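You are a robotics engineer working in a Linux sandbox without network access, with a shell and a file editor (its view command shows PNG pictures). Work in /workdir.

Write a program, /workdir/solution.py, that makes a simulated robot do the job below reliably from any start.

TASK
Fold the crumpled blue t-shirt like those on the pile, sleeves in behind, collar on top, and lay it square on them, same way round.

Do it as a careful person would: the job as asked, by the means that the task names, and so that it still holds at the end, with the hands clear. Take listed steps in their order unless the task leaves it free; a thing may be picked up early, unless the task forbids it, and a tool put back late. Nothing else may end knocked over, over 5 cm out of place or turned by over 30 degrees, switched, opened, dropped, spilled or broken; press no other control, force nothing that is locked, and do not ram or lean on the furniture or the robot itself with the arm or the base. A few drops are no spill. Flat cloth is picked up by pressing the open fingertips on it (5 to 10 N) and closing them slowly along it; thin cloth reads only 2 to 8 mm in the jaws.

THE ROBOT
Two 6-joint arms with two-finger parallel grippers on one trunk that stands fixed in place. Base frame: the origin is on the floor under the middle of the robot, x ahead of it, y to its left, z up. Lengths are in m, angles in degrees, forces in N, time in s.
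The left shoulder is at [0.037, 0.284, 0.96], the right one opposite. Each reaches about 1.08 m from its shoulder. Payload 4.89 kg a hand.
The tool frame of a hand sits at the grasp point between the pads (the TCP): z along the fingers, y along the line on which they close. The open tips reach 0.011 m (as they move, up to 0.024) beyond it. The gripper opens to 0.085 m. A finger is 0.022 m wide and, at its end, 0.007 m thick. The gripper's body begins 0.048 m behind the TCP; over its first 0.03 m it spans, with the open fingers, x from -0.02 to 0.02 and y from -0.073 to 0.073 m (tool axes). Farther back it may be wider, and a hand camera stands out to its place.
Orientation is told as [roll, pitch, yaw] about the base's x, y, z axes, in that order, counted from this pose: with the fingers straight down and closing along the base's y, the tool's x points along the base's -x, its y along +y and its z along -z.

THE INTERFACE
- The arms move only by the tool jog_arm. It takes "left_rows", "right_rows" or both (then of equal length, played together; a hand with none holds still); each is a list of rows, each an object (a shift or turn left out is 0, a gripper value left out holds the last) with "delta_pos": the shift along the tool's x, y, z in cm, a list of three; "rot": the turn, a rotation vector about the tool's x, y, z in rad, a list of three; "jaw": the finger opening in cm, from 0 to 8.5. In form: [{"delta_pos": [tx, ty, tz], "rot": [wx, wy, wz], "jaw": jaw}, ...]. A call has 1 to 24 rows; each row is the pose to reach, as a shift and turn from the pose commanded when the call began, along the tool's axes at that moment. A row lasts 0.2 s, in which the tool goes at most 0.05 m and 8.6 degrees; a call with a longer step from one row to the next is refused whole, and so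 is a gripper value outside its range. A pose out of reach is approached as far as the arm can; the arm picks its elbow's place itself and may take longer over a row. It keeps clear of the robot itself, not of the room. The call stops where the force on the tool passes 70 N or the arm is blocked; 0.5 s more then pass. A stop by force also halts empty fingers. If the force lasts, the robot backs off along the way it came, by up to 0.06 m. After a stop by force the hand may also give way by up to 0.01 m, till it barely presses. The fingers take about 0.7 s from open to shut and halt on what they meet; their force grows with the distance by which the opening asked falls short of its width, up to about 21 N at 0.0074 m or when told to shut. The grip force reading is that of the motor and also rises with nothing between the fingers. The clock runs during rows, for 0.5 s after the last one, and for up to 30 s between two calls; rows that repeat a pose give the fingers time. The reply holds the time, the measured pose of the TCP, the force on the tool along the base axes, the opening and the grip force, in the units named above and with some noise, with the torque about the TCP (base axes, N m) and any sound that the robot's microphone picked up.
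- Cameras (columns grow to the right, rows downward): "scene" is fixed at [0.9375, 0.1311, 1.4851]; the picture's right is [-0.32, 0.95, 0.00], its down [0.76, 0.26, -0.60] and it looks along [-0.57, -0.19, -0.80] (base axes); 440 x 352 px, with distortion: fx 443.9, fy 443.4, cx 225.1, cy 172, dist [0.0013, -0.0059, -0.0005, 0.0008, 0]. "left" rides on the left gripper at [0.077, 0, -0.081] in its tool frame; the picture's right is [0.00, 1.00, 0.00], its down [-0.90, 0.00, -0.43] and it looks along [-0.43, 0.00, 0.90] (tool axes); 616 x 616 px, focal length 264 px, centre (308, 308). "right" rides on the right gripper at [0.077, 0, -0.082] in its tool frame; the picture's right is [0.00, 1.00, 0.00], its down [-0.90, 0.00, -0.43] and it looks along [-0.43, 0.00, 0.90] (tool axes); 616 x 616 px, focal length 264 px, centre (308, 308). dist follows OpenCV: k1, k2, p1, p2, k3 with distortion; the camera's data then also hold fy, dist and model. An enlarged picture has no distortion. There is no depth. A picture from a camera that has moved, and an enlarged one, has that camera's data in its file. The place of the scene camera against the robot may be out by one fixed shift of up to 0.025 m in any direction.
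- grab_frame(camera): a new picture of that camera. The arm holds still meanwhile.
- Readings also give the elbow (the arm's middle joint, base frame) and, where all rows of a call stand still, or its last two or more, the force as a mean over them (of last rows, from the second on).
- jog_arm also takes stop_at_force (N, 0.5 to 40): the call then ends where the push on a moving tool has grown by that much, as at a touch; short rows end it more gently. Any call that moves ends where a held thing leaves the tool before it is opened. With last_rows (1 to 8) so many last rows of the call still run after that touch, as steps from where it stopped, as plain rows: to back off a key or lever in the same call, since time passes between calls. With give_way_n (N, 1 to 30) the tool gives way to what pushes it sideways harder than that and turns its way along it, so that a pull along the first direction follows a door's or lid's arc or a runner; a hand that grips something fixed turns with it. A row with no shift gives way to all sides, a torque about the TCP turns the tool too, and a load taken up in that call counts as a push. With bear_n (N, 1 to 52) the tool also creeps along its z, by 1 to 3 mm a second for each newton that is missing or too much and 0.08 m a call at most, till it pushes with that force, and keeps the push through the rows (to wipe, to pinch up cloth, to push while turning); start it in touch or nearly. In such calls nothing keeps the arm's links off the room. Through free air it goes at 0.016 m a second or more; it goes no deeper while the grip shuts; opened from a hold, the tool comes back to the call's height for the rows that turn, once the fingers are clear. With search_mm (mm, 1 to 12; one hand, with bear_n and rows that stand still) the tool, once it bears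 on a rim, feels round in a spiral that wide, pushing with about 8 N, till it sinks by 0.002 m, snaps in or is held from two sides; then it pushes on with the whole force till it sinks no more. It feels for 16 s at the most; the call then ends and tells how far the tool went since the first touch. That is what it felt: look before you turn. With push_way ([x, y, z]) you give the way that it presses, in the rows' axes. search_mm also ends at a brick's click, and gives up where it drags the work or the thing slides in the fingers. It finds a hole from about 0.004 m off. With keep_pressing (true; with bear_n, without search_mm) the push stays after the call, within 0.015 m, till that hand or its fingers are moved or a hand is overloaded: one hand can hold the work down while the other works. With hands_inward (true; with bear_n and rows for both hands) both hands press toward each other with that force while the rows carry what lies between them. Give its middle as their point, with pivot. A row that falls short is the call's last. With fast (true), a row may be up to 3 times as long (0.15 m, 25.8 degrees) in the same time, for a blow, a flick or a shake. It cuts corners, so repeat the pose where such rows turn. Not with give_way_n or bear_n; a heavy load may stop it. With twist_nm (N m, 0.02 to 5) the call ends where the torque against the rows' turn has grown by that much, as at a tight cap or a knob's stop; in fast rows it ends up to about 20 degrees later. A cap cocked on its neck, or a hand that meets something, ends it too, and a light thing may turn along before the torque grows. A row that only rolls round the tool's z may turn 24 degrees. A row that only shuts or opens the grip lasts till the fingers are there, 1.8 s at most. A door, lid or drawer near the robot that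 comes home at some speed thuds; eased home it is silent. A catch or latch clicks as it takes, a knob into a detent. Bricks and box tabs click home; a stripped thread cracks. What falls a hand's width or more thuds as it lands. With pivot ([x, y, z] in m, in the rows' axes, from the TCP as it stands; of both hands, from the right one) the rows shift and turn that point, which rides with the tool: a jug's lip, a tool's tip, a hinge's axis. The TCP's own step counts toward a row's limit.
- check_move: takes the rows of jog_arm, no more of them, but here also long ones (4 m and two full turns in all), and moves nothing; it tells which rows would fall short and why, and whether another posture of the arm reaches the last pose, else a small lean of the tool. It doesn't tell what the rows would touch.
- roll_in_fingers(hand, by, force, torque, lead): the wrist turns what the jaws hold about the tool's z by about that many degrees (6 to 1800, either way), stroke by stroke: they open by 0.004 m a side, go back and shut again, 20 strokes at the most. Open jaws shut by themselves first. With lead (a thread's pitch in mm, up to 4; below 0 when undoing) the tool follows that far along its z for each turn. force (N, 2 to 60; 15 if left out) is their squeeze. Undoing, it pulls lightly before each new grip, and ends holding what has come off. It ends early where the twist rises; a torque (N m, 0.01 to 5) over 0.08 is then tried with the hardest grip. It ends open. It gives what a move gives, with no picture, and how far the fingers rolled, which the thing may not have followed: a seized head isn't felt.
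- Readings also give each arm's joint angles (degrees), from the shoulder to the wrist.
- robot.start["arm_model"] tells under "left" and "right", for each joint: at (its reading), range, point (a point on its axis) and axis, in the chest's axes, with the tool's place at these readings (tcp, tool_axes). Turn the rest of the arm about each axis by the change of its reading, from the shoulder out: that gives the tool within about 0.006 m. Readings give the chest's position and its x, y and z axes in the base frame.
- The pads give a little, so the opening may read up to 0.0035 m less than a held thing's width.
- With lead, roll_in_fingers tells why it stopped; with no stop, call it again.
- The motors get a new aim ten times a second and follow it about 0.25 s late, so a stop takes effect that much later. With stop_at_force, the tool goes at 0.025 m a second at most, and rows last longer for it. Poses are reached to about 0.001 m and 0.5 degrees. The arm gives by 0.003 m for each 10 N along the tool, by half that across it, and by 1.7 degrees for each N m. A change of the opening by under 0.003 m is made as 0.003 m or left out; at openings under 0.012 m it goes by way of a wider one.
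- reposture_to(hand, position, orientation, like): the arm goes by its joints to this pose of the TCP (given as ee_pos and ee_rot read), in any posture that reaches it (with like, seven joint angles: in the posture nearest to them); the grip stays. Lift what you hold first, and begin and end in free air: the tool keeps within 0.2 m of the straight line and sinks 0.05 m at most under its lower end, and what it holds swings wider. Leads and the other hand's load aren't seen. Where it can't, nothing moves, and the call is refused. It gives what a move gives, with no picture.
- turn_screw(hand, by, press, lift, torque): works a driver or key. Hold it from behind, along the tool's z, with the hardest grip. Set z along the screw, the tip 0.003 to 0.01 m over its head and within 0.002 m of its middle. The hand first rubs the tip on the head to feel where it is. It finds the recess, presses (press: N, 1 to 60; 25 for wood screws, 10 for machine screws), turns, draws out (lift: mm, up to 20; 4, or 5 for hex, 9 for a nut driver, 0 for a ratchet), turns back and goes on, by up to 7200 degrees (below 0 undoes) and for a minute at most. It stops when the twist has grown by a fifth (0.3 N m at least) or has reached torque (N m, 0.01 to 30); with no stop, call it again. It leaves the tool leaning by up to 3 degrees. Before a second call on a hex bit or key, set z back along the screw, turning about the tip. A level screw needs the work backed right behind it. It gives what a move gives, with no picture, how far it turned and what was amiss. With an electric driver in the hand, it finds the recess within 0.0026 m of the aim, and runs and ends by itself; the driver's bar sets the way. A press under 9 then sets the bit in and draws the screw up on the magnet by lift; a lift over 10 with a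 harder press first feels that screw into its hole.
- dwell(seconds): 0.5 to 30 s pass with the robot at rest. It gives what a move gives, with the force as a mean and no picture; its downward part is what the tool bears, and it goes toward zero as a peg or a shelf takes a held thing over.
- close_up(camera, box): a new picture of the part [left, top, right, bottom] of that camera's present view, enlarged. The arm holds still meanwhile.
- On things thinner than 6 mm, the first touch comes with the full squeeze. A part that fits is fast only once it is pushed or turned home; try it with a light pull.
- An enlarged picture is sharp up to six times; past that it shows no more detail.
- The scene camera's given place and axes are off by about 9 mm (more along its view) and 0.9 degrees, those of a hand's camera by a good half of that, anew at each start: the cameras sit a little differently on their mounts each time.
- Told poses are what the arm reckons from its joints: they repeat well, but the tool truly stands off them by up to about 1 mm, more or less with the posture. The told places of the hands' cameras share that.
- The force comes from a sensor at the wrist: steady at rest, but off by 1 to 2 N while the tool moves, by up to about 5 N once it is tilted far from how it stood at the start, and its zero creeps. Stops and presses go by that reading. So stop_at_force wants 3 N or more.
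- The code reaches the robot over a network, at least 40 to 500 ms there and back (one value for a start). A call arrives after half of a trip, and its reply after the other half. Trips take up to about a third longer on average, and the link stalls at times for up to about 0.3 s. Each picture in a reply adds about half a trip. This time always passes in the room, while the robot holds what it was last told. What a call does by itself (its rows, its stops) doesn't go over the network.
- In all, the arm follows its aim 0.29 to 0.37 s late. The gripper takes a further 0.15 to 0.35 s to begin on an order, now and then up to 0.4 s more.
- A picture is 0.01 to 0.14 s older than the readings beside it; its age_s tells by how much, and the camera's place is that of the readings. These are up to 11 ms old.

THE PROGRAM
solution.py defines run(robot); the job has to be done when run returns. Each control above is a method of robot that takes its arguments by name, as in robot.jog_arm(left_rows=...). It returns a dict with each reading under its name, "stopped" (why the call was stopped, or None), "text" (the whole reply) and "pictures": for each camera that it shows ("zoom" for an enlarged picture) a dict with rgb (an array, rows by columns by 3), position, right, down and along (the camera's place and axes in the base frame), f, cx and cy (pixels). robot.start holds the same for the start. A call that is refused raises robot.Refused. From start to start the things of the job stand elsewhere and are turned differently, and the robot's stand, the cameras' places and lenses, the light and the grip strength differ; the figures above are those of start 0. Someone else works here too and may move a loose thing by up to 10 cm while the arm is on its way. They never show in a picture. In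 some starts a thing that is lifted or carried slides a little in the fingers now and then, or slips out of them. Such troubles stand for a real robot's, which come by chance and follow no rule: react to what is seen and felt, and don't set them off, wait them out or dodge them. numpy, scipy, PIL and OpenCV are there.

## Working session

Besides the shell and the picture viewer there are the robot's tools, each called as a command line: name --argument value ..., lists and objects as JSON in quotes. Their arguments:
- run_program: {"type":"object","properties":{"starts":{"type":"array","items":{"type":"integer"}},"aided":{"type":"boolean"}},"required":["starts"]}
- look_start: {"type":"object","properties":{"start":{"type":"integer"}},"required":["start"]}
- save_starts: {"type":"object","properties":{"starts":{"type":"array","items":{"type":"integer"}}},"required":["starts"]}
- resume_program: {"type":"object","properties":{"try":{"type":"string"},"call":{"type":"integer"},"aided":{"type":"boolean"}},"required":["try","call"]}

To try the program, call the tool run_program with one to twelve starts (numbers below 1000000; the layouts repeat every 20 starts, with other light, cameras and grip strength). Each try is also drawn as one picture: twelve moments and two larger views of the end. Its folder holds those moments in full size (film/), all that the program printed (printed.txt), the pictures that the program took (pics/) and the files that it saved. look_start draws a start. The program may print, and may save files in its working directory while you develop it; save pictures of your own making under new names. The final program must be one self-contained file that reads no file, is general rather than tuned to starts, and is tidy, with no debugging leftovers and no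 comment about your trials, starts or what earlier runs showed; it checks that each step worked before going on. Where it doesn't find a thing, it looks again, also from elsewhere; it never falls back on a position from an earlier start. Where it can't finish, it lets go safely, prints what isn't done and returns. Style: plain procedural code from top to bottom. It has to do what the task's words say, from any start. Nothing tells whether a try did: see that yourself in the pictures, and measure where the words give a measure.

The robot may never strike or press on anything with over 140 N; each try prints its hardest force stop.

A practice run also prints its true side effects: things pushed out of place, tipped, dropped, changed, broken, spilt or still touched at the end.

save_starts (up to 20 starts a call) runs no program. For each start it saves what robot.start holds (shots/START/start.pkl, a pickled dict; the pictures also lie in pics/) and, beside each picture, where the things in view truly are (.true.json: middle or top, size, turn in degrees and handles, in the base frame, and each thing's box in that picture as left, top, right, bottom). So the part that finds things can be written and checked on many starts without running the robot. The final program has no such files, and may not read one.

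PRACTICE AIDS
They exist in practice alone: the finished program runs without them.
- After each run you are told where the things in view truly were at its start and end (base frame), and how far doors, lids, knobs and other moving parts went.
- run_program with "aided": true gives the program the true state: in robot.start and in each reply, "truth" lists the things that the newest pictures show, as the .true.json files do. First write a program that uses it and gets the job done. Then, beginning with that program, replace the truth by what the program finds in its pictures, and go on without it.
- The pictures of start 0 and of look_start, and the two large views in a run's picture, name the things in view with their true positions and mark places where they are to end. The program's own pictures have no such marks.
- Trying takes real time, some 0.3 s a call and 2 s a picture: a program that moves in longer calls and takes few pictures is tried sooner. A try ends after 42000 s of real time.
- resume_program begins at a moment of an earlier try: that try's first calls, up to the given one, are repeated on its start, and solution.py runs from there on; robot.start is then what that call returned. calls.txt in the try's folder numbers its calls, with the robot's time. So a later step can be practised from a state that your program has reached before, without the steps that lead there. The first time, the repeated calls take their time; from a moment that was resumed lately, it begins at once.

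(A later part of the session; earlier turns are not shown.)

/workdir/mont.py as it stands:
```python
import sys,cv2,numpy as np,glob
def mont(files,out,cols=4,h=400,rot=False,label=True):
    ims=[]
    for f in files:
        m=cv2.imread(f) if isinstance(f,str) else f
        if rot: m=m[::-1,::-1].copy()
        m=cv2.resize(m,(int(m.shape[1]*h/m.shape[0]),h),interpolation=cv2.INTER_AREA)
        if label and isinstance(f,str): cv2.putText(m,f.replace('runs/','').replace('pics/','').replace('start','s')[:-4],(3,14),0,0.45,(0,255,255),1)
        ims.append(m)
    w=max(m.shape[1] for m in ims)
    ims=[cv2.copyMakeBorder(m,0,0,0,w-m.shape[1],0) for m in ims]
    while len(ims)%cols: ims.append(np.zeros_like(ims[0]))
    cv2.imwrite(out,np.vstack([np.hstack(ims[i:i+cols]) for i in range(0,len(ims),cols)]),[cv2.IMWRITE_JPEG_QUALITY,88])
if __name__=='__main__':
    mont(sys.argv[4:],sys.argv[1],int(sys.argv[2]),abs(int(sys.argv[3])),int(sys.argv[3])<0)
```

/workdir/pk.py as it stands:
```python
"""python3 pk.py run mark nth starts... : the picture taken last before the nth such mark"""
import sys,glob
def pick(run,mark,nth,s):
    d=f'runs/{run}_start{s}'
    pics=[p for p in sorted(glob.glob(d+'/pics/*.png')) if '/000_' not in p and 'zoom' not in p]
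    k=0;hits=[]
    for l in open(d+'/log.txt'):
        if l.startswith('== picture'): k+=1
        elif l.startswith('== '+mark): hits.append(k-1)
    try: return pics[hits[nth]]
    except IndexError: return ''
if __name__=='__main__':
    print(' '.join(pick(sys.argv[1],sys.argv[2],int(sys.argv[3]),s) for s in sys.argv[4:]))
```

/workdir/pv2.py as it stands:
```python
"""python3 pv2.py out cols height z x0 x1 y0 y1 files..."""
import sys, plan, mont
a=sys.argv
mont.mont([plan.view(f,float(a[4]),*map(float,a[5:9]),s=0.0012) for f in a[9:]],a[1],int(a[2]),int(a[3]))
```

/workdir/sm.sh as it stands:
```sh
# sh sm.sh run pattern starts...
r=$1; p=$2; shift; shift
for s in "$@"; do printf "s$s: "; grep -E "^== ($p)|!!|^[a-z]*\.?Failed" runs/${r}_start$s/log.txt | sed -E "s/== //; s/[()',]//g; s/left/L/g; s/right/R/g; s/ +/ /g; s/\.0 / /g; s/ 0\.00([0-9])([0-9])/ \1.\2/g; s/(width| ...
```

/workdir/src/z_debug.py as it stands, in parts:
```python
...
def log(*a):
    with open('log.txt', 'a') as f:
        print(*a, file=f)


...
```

```bash
cd /workdir; f=""; for s in 0 2 4 5 6 8; do for n in 0 1 2 3; do p=$(python3 pk.py 015 front $n $s); f="$f ${p:-runs/015_start$s/pics/000_left.png}"; done; done; python3 pv2.py v/a.jpg 4 330 0.785 0.36 0.9 0.0 0.68 $f; sh sm.sh 015 'grip|span|front|side|stack|tight' 0 1 2 3 4 5 6 7 8 9 10 11
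```

```text
s0: grip L 5.9 1.8 4.3;grip L 3.6 5.8 0.8;grip L 3.1 18.1 0.6;grip R 7.3 7.5 6.1;grip R 4.5 21.1 1.8;span 0.719 l3:0.028 r1:0.033;grip R 2.5 20.7 3.5;grip L 7.3 4.6 5.6;grip L 3.6 21.4 2.0;span 0.411 l3:0.195 r2:0.155;front [-0.03 0.017] -3.1 {0.176 0.118 -0.001};side 0.208 0.147;side 0.217 0.189;grip L 6.4 5.3 8.5 R 6.4 6.9 6.2;grip L 4.8 20.7 1.9 R 0.002 20.8 0.5;span 0.46 l3:0.264 r2:0.263;front [-0.091 -0.025] 1.4 {0.181 0.121 -0.001};grip L 6.4 5.2 8.5 R 0.002 21 4.0;grip L 3.9 6.6 1.5 R 0.002 21.3 4.3;grip L 3.6 14.3 1.7 R 0.002 20.9 4.2;front [-0.098 -0. ] 1.4 {0.174 0.127 0.003};grip L 8.1 3.3 9 R 3.9 20.9 9.3;grip L 4.5 4.3 1.3 R 3.9 20.7 9.4;grip L 3.6 21.1 1.5 R 3.9 21.3 9.3;front [-0.101 -0.016] -3.1 {0.172 0.127 0.008};stack [0.666 0.556] 1.6 [0.284 0.373];

s1: grip L 5.3 4 2.5;grip L 0.004 11.1 2.3;grip L 3.2 22.9 2.6;grip R 4.8 3 6.0;grip R 3.6 30.9 0.2;span 0.648 l3:0.036 r1:0.035;grip R 2.1 30.6 3.1;grip L 2.7 30.6 4.6;span 0.449 l3:0.151 r2:0.184;front [-0.047 -0.004] -3.7 {0.176 0.119 0.011};side 0.195 0.166;side 0.225 0.17;grip L 4.8 4.8 7 R 2.3 28.9 6.2;grip L 2.7 30.7 2.8 R 2.3 29.1 6.3;span 0.434 l3:0.249 r2:0.277;front [-0.084 -0.025] 1.3 {0.176 0.123 0.005};grip L 0.008 11.1 12.6 R 7.6 4.6 6.6;grip L 6.3 12 1.6 R 4.4 9.6 0.9;grip L 6.3 14.6 1.1 R 0.004 19.4 1.3; !! R hand out of reach approached as far as the arm can row 1 row 1: the arm would meet the other arm; short by 0.028 m and 0 degrees;

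s2: grip L 3.9 5.1 4.3;grip L 2.9 41.1 1.4;grip R 2.3 41.2 7.5;span 0.777 l3:0.029 r1:0.021;grip R 2.1 40.6 4.6;grip L 2.3 40.6 2.6;span 0.41 l3:0.207 r2:0.161;front [-0.048 0.025] -4 {0.178 0.121 0.007};side 0.202 0.137;side 0.225 0.199;grip L 5.2 5.3 12.4 R 2.1 40.4 6.1;grip L 3.6 40.5 0.2 R 2.1 40.8 6.7;span 0.449 l3:0.251 r2:0.255;front [-0.095 -0.031] -0.5 {0.18 0.122 0.001};grip L 6.8 22.6 15.8 R 6.5 6.8 13.1;grip L 7.3 22.2 16.2 R 2.9 40.4 1.7;front [-0.096 0.013] 0 {0.178 0.125 0.002};grip L 3.6 41.1 16.3 R 4.4 40.5 18.3;front [-0.1 -0.017] -4 {0.17 0.129 0.01}; !! stopped: stopped in row 13 L hand: the held thing L the tool; the commanded pose is now the measured one;

s3: grip L 2.3 29.4 4.3;grip R 5.9 4.2 6.6;grip R 0.002 8.6 0.4;grip R 1.6 28.9 1.3;span 0.753 l3:0.035 r1:0.093;grip R 0.002 29.6 2.3;grip L 1.6 29.1 3.0; !! stopped: stopped in row 9 L hand: the held thing L the tool; the commanded pose is now the measured one;

s4: grip L 3.2 26.1 4.6;grip R 0.007 2.8 6.8;grip R 4.5 26.4 1.2;span 0.755 l3:0.028 r1:0.018;grip R 1.9 26.6 4.2;grip L 2.6 26.6 5.3;span 0.416 l3:0.206 r2:0.172;front [-0.052 0.014] -2.9 {0.18 0.123 -0.004};side 0.21 0.15;side 0.225 0.186;grip L 7.7 6.1 8.5 R 7.7 3.7 6.2;grip L 4.5 4.5 0.8 R 4.5 4.7 2.2;grip L 3.5 26.4 2 R 3.2 26.5 2.3;span 0.437 l3:0.263 r2:0.254;front [-0.09 -0.041] 1.6 {0.183 0.125 -0.001};grip L 0.008 6 11.1 R 3.5 3 7.5;grip L 4.5 26.4 2.7 R 1.9 22.7 2.5;front [-0.093 0.017] 2.6 {0.179 0.129 -0.008};grip L 4.8 7.1 10.7 R 3.5 27.1 11.6;grip L 3.2 27.1 1.6 R 3.5 26.3 11.8;front [-0.094 -0.004] -0.4 {0.18 0.131 -0.005};stack [0.709 0.551] -1.6 [0.299 0.386];

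s5: grip L 2.9 26.1 3.6;grip R 2.4 26.9 6.1;span 0.693 l3:0.039 r1:0.034;grip R 2.4 27 4.9;grip L 1.6 27.3 3.6;span 0.439 l3:0.202 r2:0.180;front [-0.045 -0.023] 2.7 {0.18 0.122 0.004};side 0.214 0.195;side 0.225 0.141;grip L 6.1 3.6 7.7 R 5.6 4.1 7.3;grip L 4.5 26.8 2.8 R 3.2 9.6 2.2;grip L 4.5 26.4 3.1 R 2.9 25 0.5;span 0.464 l3:0.245 r2:0.259;front [-0.095 -0.039] 0.2 {0.184 0.121 0.001};grip L 8.3 8.1 16.7 R 7.2 5.8 11.4;grip L 4.8 26.5 1.9 R 0.004 26.5 0.8;front [-0.098 0.021] 1.7 {0.181 0.126 -0.003};grip L 6.4 6.7 17.8 R 5.6 19.6 17.8;grip L 4.8 26.9 1.9 R 5.6 19.8 18.6;front [-0.099 -0.016] -1.3 {0.174 0.127 0.003};stack [0.65 0.598] 14 [0.293 0.373];stack [0.687 0.608] 15.4 [0.293 0.372];

s6: grip L 2.7 41.5 4.9;grip R 6.3 9.3 6.6;grip R 4.8 41.6 1.0;span 0.721 l3:0.027 r1:0.045;grip R 2.1 41.2 2.9;grip L 2.3 41.9 4.5;span 0.435 l3:0.190 r2:0.170;front [-0.054 0.004] -3 {0.178 0.123 -0.002};side 0.219 0.16;side 0.225 0.176;grip L 4.8 4.4 21 R 3.2 42.4 5.6;grip L 2.7 41.2 2.4 R 3.2 41.6 6.1;span 0.449 l3:0.272 r2:0.267;front [-0.086 -0.077] 0.5 {0.172 0.126 0.0};grip L 4.8 8.3 9.2 R 2.1 41.7 6.3;grip L 3.2 42.1 2.7 R 2.1 41.7 6.6;front [-0.086 -0. ] 2 {0.175 0.131 0.005};grip L 4.8 6.4 9.4 R 4.8 8 9.7;grip L 3.2 26.3 2.8 R 3.2 41.9 1.7;front [-0.088 -0.014] -0.5 {0.174 0.13 0.007};stack [0.69 0.568] 4.2 [0.297 0.383];

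s7: grip L 2.8 29.6 4.6;grip R 5.9 3.6 6.1;grip R 4.5 30 2.5;span 0.689 l3:0.042 r1:0.071;grip R 3.1 30.2 4.4;grip L 1.7 30 3.8;span 0.449 l3:0.182 r2:0.159;front [-0.038 -0.046] 6.7 {0.174 0.117 0.009};side 0.212 0.224;side 0.186 0.112;grip L 0.002 29.5 22.4 R 2.5 30 6.4;span 0.47 l3:0.295 r1:0.289;front [-0.064 -0.077] -0.3 {0.168 0.119 0.006};grip L 4.5 8.6 12.7 R 7.3 5.8 10.4;grip L 3.6 19.1 1.8 R 4.8 30.1 0.7; !! L hand out of reach approached as far as the arm can row 16 row 16: the arm would meet the other arm; short by 0.007 m and 0 degrees; !! R hand out of reach approached as far as the arm can row 16 row 16: the arm would meet the other arm; short by 0.007 m and 6 degrees; !! R hand out of reach approached as far as the arm can row 1 row 1: the arm would meet the other arm; short by 0.031 m and 0 degrees;

s8: grip L 2.5 38.2 4.5;grip R 2.5 37.8 5.3;span 0.739 l3:0.034 r1:0.038;grip R 1.7 37.5 3.5;grip L 5.9 4.9 4.3;grip L 3.6 38.2 -0.3;span 0.426 l3:0.218 r2:0.181;front [-0.052 0.032] -4 {0.179 0.121 -0.002};side 0.203 0.131;side 0.225 0.205;grip L 6.4 4.5 8.3 R 6.7 4.2 6.8;grip L 2.5 12.5 0.7 R 3.1 37.8 1.4;grip L 0.002 32.6 1.6 R 3.1 37.6 1.4;span 0.45 l3:0.257 r2:0.239;front [-0.099 -0.066] 0.5 {0.176 0.12 0.001};grip L 4.5 37.7 16.4 R 4.8 37.5 11.9;front [-0.108 0.012] 0 {0.176 0.119 -0.001};grip L 5.9 3.9 16.6 R 7.3 8.1 17.9;grip L 3.9 10 1.4 R 3.1 37.7 1.1;grip L 3.1 38.2 1.4 R 3.1 37.7 0.9;front [-0.114 -0.012] -3.5 {0.174 0.126 0.004};stack [0.712 0.531] -0.8 [0.323 0.39 ];

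s9: grip L 3.2 29.1 4.0;grip R 1.9 28.4 6.8;span 0.779 l3:0.029 r1:0.032;grip R 3.8 2.4 3.9;grip R 1.9 17.4 1.9;grip L 0 22 3.7;grip L 2.6 28.8 7.3;span 0.439 l3:0.201 r2:0.176;front [-0.035 0.031] -1.1 {0.18 0.12 0.002};side 0.187 0.135;side 0.225 0.201;grip L 4.8 2.9 7.8 R 2.6 28.5 6.5;grip L 1.9 5.5 1.1 R 2.6 28.7 6.5;grip L 1.6 28.3 0.9 R 2.6 28.4 6.2;span 0.439 l3:0.271 r2:0.248;front [-0.099 -0.072] 0.4 {0.177 0.117 -0.001};grip L 3.5 28.1 9.2 R 2.6 28.9 8.1;front [-0.11 0.01] -0.1 {0.18 0.121 -0.004};grip L 5.8 5.7 8.2 R 3.5 28.8 9.6;grip L 3.2 28.7 1.7 R 3.5 29.2 9.9;front [-0.116 -0.023] -5.6 {0.174 0.129 0.014};stack [0.683 0.572] 4.6 [0.285 0.371];

s10: grip L 6.5 2.4 4.4;grip L 2.9 20.7 0.8;grip R 6.5 7.6 7.9;grip R 0.005 20.4 2.3;span 0.708 l3:0.027 r1:0.048;grip R 5.8 2.3 4.6;grip R 3.6 5.5 2.5;grip R 3.2 16.2 3.0;grip L 6.5 3.2 4.3;grip L 4.3 5.5 -0.2;grip L 3.6 13.5 0.5;span 0.415 l3:0.171 r2:0.156;front [-0.026 0.002] -1.2 {0.177 0.121 -0.002};side 0.196 0.164;side 0.211 0.172;grip L 6.5 2.4 5.3 R 1.4 18.1 5.3;grip L 3.2 3.5 0.5 R 1.4 17.4 5.6;grip L 2.5 19.6 0.8 R 1.4 18.1 5.6;span 0.429 l3:0.271 r2:0.288;front [-0.089 -0.063] 2.3 {0.177 0.119 -0.006};grip L 8.3 5.7 9.9 R 2.5 21.1 10.5;grip L 4.3 20.3 2.2 R 2.5 20.6 11.0;front [-0.096 0.015] 3.8 {0.183 0.123 -0.01};grip L 8.3 6.4 12.5 R 7.9 3.8 12.1;grip L 5.8 14.3 1.1 R 2.5 20.6 2.7;grip L 7.6 3.7 0.5 R 2.5 20.7 2.9;front [-0.096 -0.016] -1.7 {0.168 0.126 -0.0};stack [0.703 0.529] -0 [0.294 0.362];

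s11: grip L 0.006 3.5 4.3;grip L 3.5 25.4 0.9;grip R 2.7 25.7 1.4;span 0.74 l3:0.028 r1:0.028;grip R 0.002 23.5 1.7;grip L 0.006 3.3 1.9;grip L 3.2 6.1 -0.6;grip L 2.5 23.9 -0.7;span 0.416 l3:0.202 r2:0.180;front [-0.054 0.017] -6.1 {0.179 0.123 0.008};side 0.197 0.142;side 0.225 0.194;grip L 6.5 5.5 7.6 R 6.7 3.8 7.1;grip L 4.5 26.1 2.1 R 2.7 2.8 1.5;grip L 4.5 25.7 2.4 R 0.002 17.2 2.4;span 0.423 l3:0.253 r2:0.278;front [-0.093 -0.061] 0.4 {0.187 0.12 0.002};grip L 7.3 24 15.1 R 7.3 5.6 11.7;grip L 7.5 24.1 15.1 R 3.5 26.2 2.3;front [-0.098 0.02 ] 0.4 {0.188 0.127 0.0};grip L 8.8 16.4 18 R 6.7 4.9 17.5;grip L 6.5 25.8 0.6 R 3.5 25.5 0.6;front [-0.099 -0.013] -1.6 {0.186 0.126 0.006};stack [0.69 0.562] 4 [0.291 0.379];
```

View /workdir/v/a.jpg

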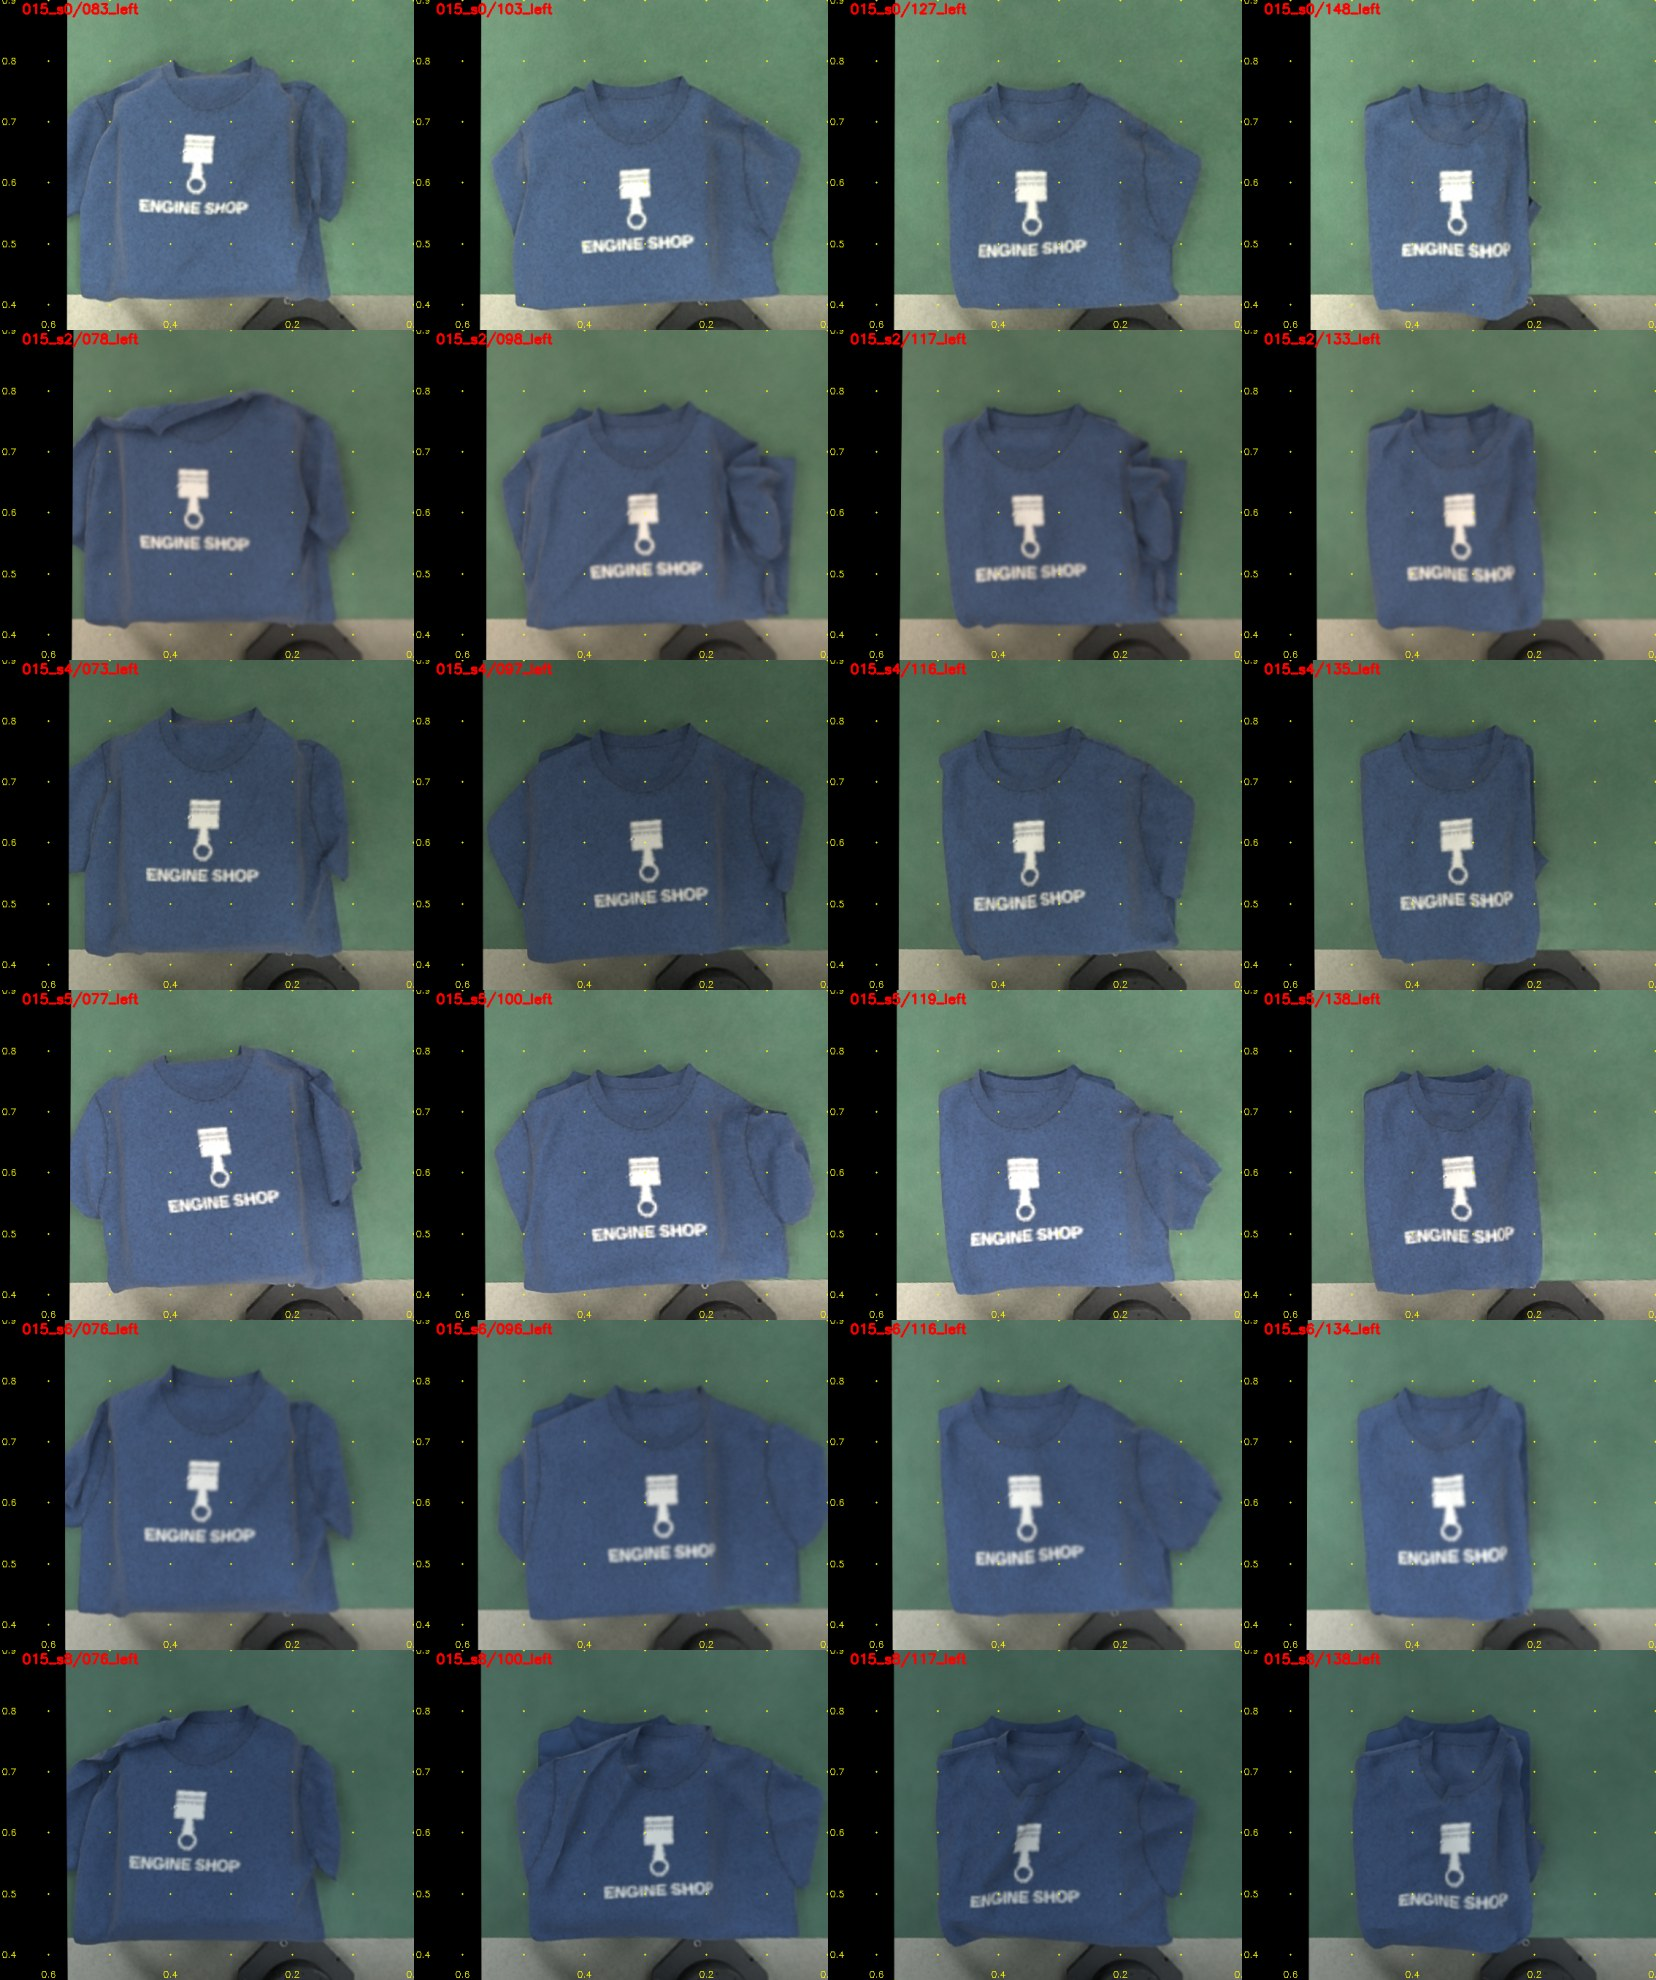

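```bash
cd /workdir && ls -l --time-style=full-iso solution.py runs/015_start0/log.txt runs/015_start10/log.txt; tail -3 runs/015_start0/log.txt | cut -c1-200; f=""; for s in 1 7 9 10 11; do for n in 0 1 2 3; do p=$(python3 pk.py 015 front $n $s); f="$f ${p:-runs/015_start$s/pics/000_left.png}"; done; done; python3 pv2.py v/a.jpg 4 330 0.785 0.36 0.9 0.0 0.68 $f; python3 mont.py v/b.jpg 3 560 $(for s in 0 2 4 5 6 8 9 10 11; do ls runs/015_start$s/pics/*zoom*.png; done)
```

```text
-rw-r--r-- 1 agent agent 33306 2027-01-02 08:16:47.736391760 +0000 runs/015_start0/log.txt
-rw-r--r-- 1 agent agent 35847 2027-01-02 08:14:56.800387706 +0000 runs/015_start10/log.txt
-rw-r--r-- 1 agent agent 39038 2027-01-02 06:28:33.243011300 +0000 solution.py
     T [[0.747, 0.612, 0.781], [0.664, 0.412, 0.796], [0.684, 0.442, 0.79], [0.718, 0.601, 0.788]] n[0.849, 0.545, 0.791] open 0.28
== picture 121
== stack [0.666 0.556] 1.6 [0.284 0.373]
```

View /workdir/v/a.jpg

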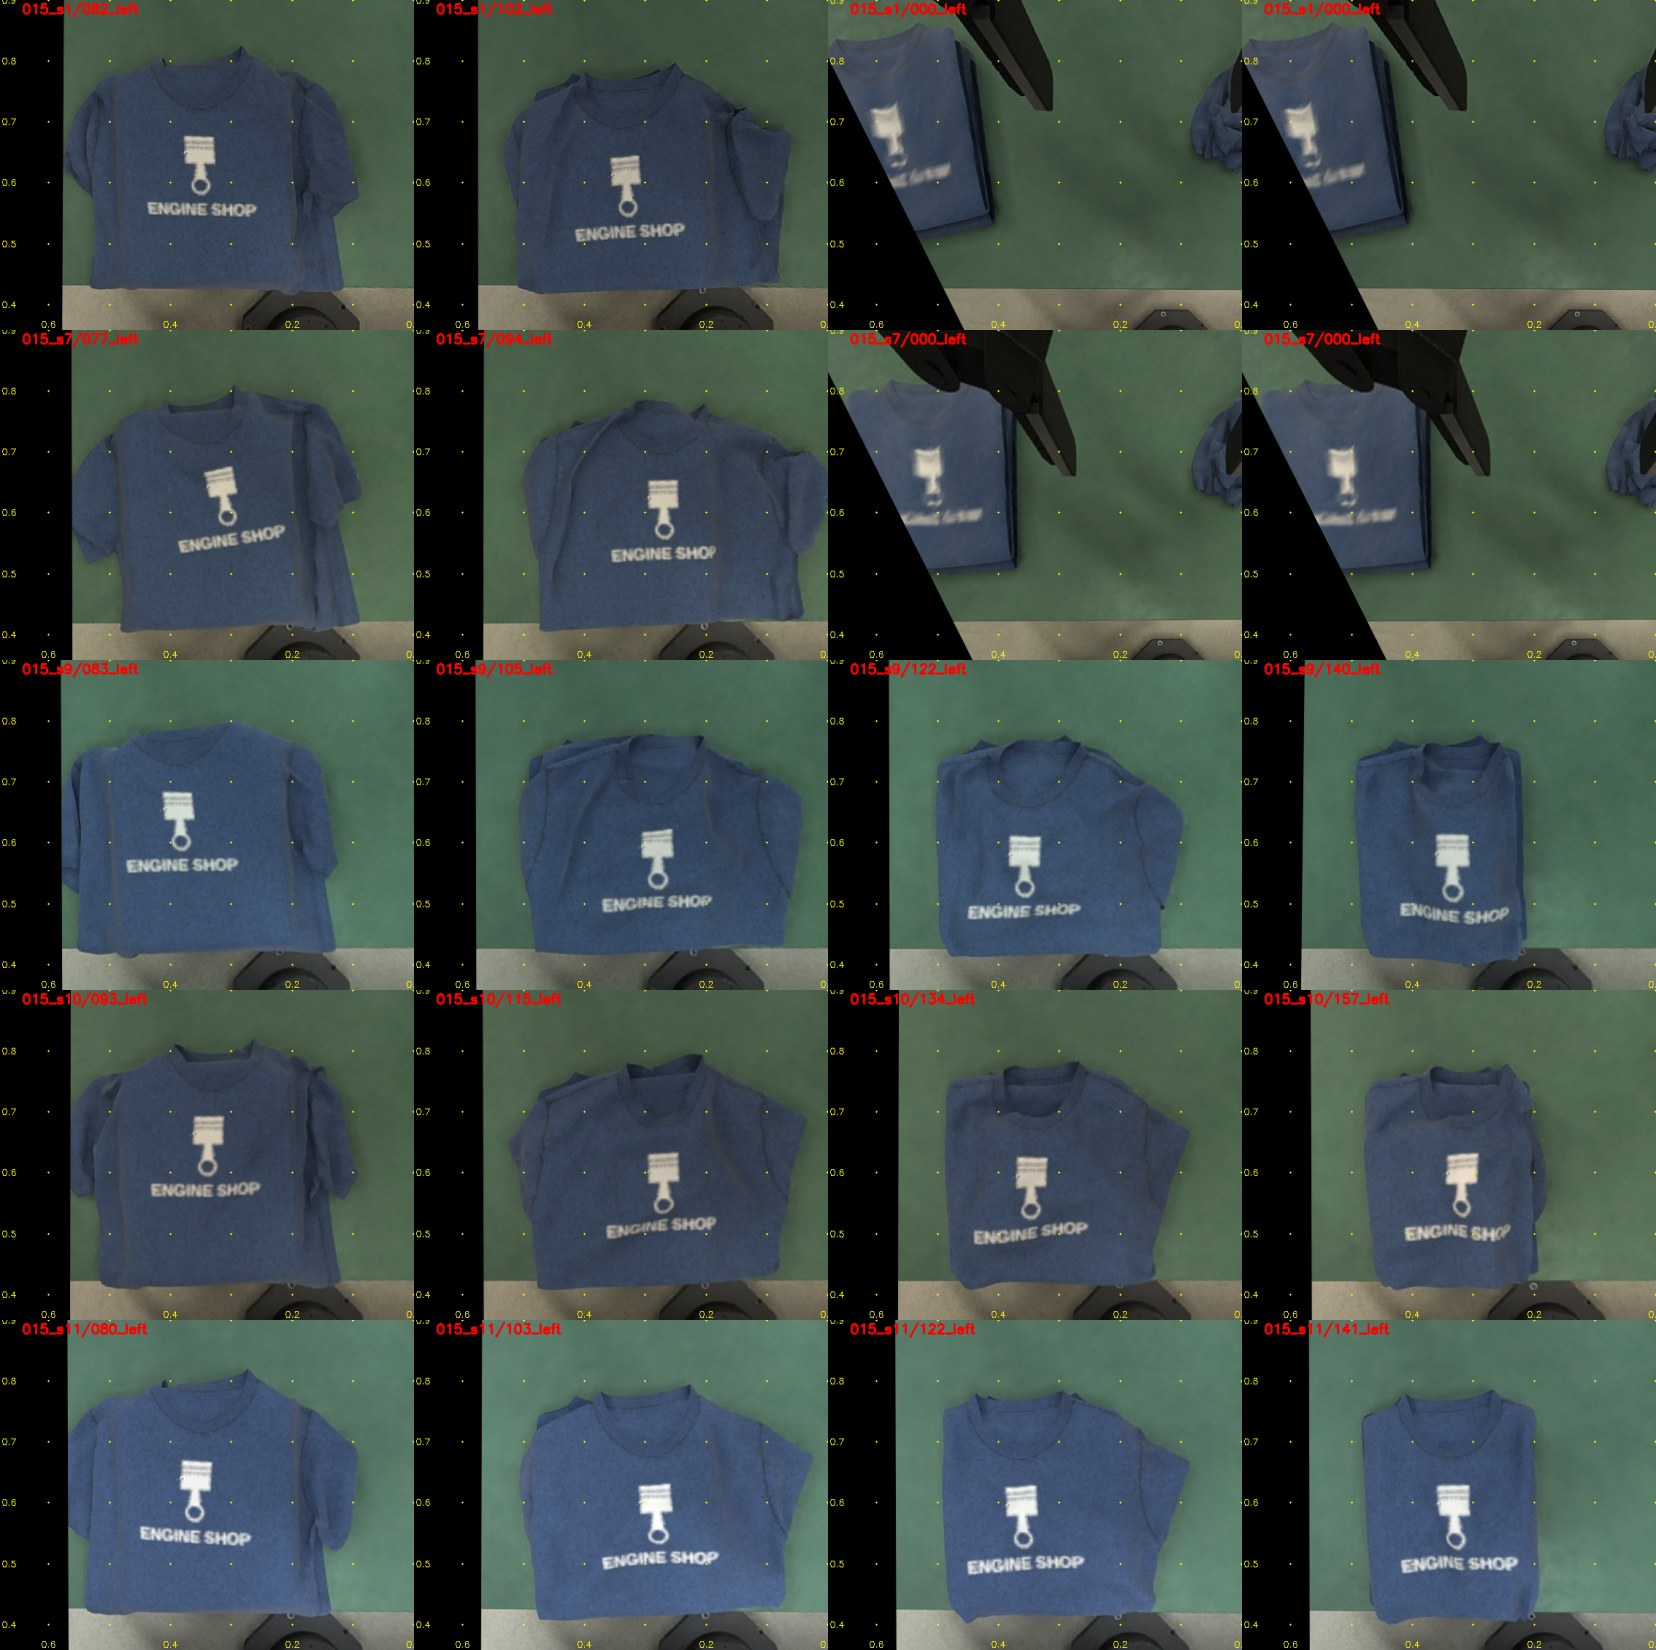

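View /workdir/v/b.jpg

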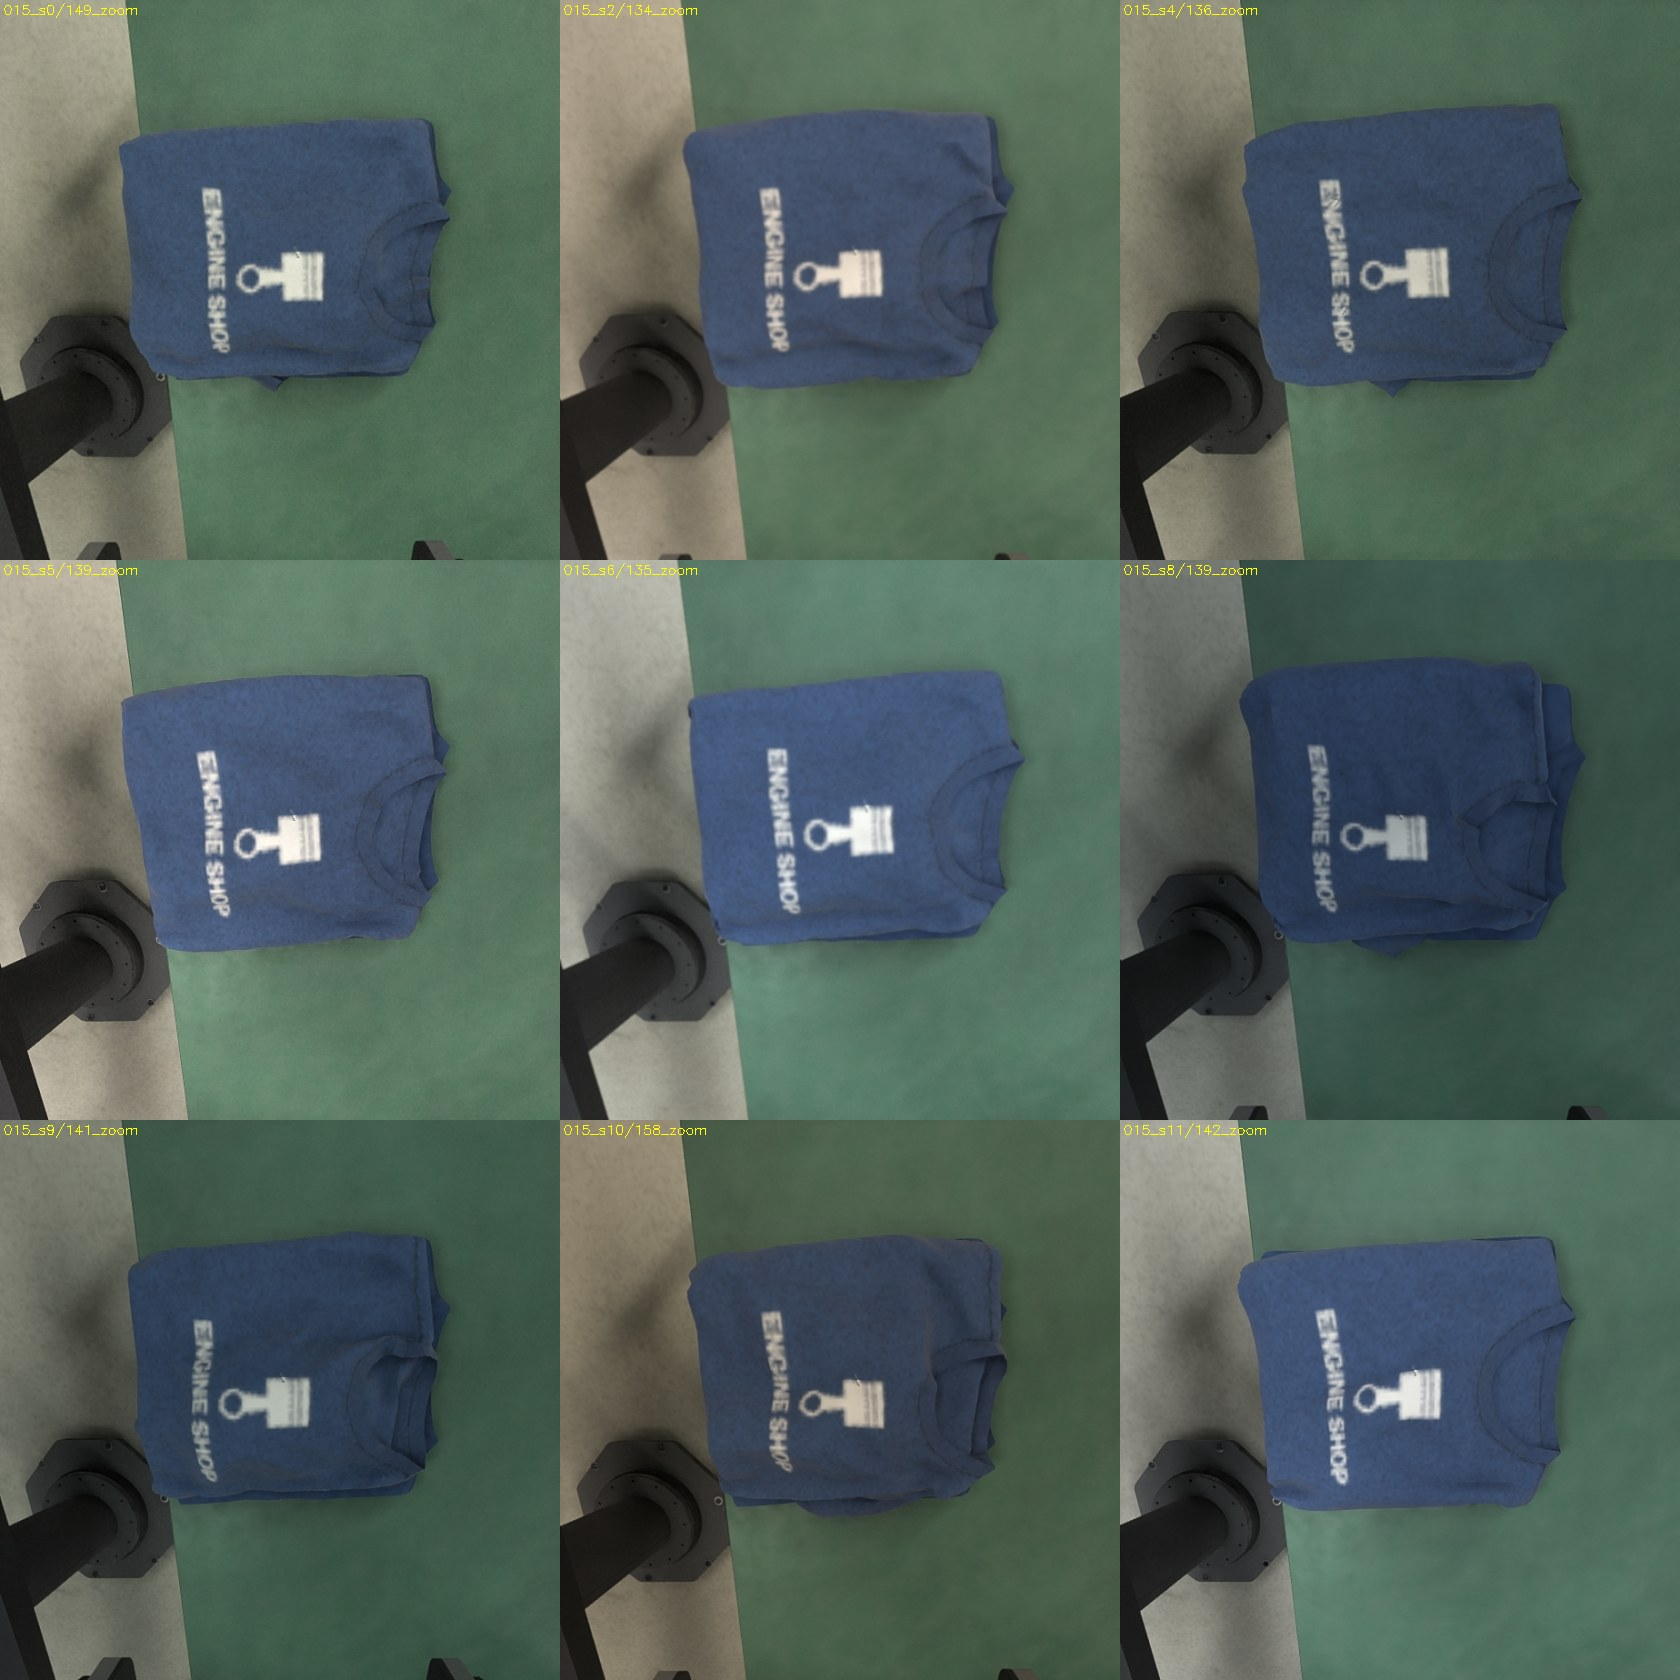

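```bash
cd /workdir && cat > hem.py <<'EOF'
"""python3 hem.py run starts : true hem corners / sleeve ends / neck in the pile's frame at each 'front' look"""
import sys,re,numpy as np
for s in sys.argv[2:]:
    pile=None;T=None;out=[]
    for l in open(f'runs/{sys.argv[1]}_start{s}/log.txt'):
        if l.startswith('== pile [(('):
            n=list(map(float,re.findall(r'-?\d+\.?\d*',l))); pile=np.array(n[:2]),np.radians(n[2])
        m=re.match(r'\s+T (\[\[.*\]\]) n(\[.*\]) open',l)
        if m: T=np.array(eval(m[1])+[eval(m[2])])
        if l.startswith('== front') and T is not None:
            c,sn=np.cos(pile[1]),np.sin(pile[1]); P=(T[:,:2]-pile[0])@np.array([[c,-sn],[sn,c]])
            out.append(' '.join('%s(%d,%d,%d)'%(k,*(1000*p),1000*(z-0.779)) for k,p,z in zip(('hL','hR','sA','sB','n'),P,T[:,2])))
    print('s%s'%s,pile[0],round(np.degrees(pile[1]),1)); print(*['   '+o for o in out[1:]],sep='\n')
EOF
python3 hem.py 015 0 2 4 5 6 8 9 10 11; for s in 1 7; do grep -B7 -A1 'would meet' runs/015_start$s/log.txt | grep -v '^     T' | cut -c1-230; done
python3 pv2.py v/a.jpg 4 400 0.785 0.42 0.96 0.3 0.84 $(python3 pk.py 015 stack -1 0 4 5 6 8 9 10 11)
```

```text
s0 [0.591 0.341] 2.1
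   hL(104,140,-12) hR(43,-242,-37) sA(55,-286,-38) sB(51,155,-35) n(180,-39,2)
   hL(68,49,2) hR(34,-221,-37) sA(45,-262,-38) sB(39,38,9) n(174,-18,2)
   hL(68,49,2) hR(-21,-148,18) sA(0,-119,11) sB(39,38,9) n(168,-22,12)
s2 [0.601 0.334] 3.0
   hL(121,148,-1) hR(82,-292,-37) sA(64,-246,-13) sB(51,150,-19) n(159,-43,2)
   hL(128,109,2) hR(81,-252,-37) sA(64,-211,-15) sB(21,-1,2) n(160,-1,2)
   hL(129,108,2) hR(-23,-112,12) sA(0,-55,5) sB(21,-2,1) n(155,-32,11)
s4 [0.6   0.336] 2.9
   hL(109,137,-25) hR(81,-275,-28) sA(42,-270,-33) sB(36,189,-32) n(173,-48,2)
   hL(115,74,4) hR(77,-240,-27) sA(35,-233,-32) sB(48,17,1) n(174,-2,2)
   hL(116,72,4) hR(-35,-164,1) sA(-3,-91,13) sB(48,16,1) n(172,-17,2)
s5 [0.597 0.338] 2.8
   hL(131,153,-29) hR(95,-283,-37) sA(4,-321,-38) sB(41,159,-31) n(160,-47,2)
   hL(126,57,2) hR(92,-240,-37) sA(15,-306,-38) sB(34,-39,2) n(160,7,2)
   hL(126,54,2) hR(71,-67,8) sA(13,-37,1) sB(22,-13,22) n(154,-31,2)
s6 [0.601 0.347] 3.0
   hL(116,134,1) hR(90,-305,-37) sA(24,-335,-38) sB(38,152,-38) n(175,-89,2)
   hL(58,42,14) hR(86,-231,-37) sA(20,-320,-37) sB(38,64,4) n(175,-9,2)
   hL(59,41,14) hR(0,-121,8) sA(17,-93,7) sB(38,65,4) n(171,-24,2)
s8 [0.603 0.343] 2.5
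   hL(126,117,13) hR(88,-327,-37) sA(36,-321,-34) sB(58,141,-12) n(171,-110,3)
   hL(124,89,2) hR(75,-259,-37) sA(25,-252,-34) sB(43,1,8) n(160,-35,2)
   hL(122,88,2) hR(-40,-174,-29) sA(-28,-101,9) sB(44,0,6) n(160,-47,2)
s9 [0.6   0.352] 2.1
   hL(139,77,8) hR(66,-307,-38) sA(37,-290,-26) sB(76,114,15) n(175,-102,4)
   hL(19,24,2) hR(47,-254,-37) sA(19,-233,-25) sB(39,-25,19) n(168,-36,10)
   hL(19,24,2) hR(-36,-67,2) sA(-30,-59,17) sB(38,-31,12) n(159,-42,2)
s10 [0.599 0.337] 2.7
   hL(88,126,6) hR(61,-235,-37) sA(82,-259,-34) sB(62,153,-30) n(176,-70,7)
   hL(78,63,18) hR(54,-187,-37) sA(71,-209,-32) sB(30,8,3) n(178,-17,2)
   hL(72,57,13) hR(-13,-156,-27) sA(28,-117,16) sB(30,8,3) n(170,-36,2)
s11 [0.6   0.341] 2.6
   hL(118,123,2) hR(57,-235,-37) sA(72,-275,-34) sB(41,124,20) n(175,-46,2)
   hL(124,83,5) hR(50,-183,-37) sA(66,-216,-36) sB(8,-18,4) n(170,16,2)
   hL(129,65,5) hR(89,-39,3) sA(43,35,13) sB(8,-18,4) n(170,-13,2)
== picture 91
#92 t=240.0 w=5302 l:[0.6992, 0.4794, 0.815] a(0,10) F[-1.8, -4.3, 4.4] w6.3 g16.9 r:[0.4246, 0.4667, 0.8121] a(10,40) F[0.5, -6.2, 6.6] w4.0 g19.4 
#93 t=242.5 w=5385 l:[0.6988, 0.4791, 0.8158] a(0,10) F[0.0, -0.5, 0.4] w25.2 g0.2 r:[0.4243, 0.4666, 0.8135] a(10,40) F[0.0, -0.7, 1.6] w24.8 g0.1 
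#94 t=243.5 w=5410 l:[0.6975, 0.4794, 0.8505] a(0,10) F[0.3, -0.7, -0.4] w25.6 g0.1 r:[0.4245, 0.4664, 0.8157] a(10,40) F[0.0, -1.3, 0.4] w24.8 g0.1 
  !! right hand out of reach, approached as far as the arm can row 1 (row 1: the arm would meet the other arm; short by 0.028 m and 0.0 degrees)
Traceback (most recent call last):
== held ('left', 0.0036, 18.4) ('right', 0.0048, 30.2)
#79 t=206.1 w=4036 l:[0.7135, 0.2328, 0.9825] a(0,0) F[-0.7, -0.1, -0.6] w3.6 g19.1 r:[0.4383, 0.222, 0.9835] a(0,-0) F[1.1, 0.2, -0.8] w4.8 g30.3 
== picture 80
#81 t=210.6 w=4160 l:[0.6997, 0.4662, 0.8173] a(-0,10) F[-0.6, -1.6, 0.0] w3.6 g18.9 r:[0.4152, 0.4531, 0.8118] a(14,36) F[0.5, -2.9, 2.5] w4.5 g29.7 
  !! left hand out of reach, approached as far as the arm can row 16 (row 16: the arm would meet the other arm; short by 0.007 m and 0.0 degrees)
  !! right hand out of reach, approached as far as the arm can row 16 (row 16: the arm would meet the other arm; short by 0.007 m and 6.0 degrees)
#82 t=213.0 w=4224 l:[0.699, 0.4668, 0.8174] a(-0,10) F[1.0, -0.9, 0.0] w24.9 g0.0 r:[0.4148, 0.4531, 0.8133] a(14,36) F[-0.8, 0.0, -0.2] w24.4 g0.1 
#83 t=214.0 w=4247 l:[0.6985, 0.4666, 0.8542] a(-0,10) F[0.3, 0.0, -0.6] w24.9 g0.0 r:[0.4148, 0.4533, 0.8151] a(14,36) F[-0.8, -0.2, -0.9] w24.4 g0.0 
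  !! right hand out of reach, approached as far as the arm can row 1 (row 1: the arm would meet the other arm; short by 0.031 m and 0.0 degrees)
Traceback (most recent call last):
```

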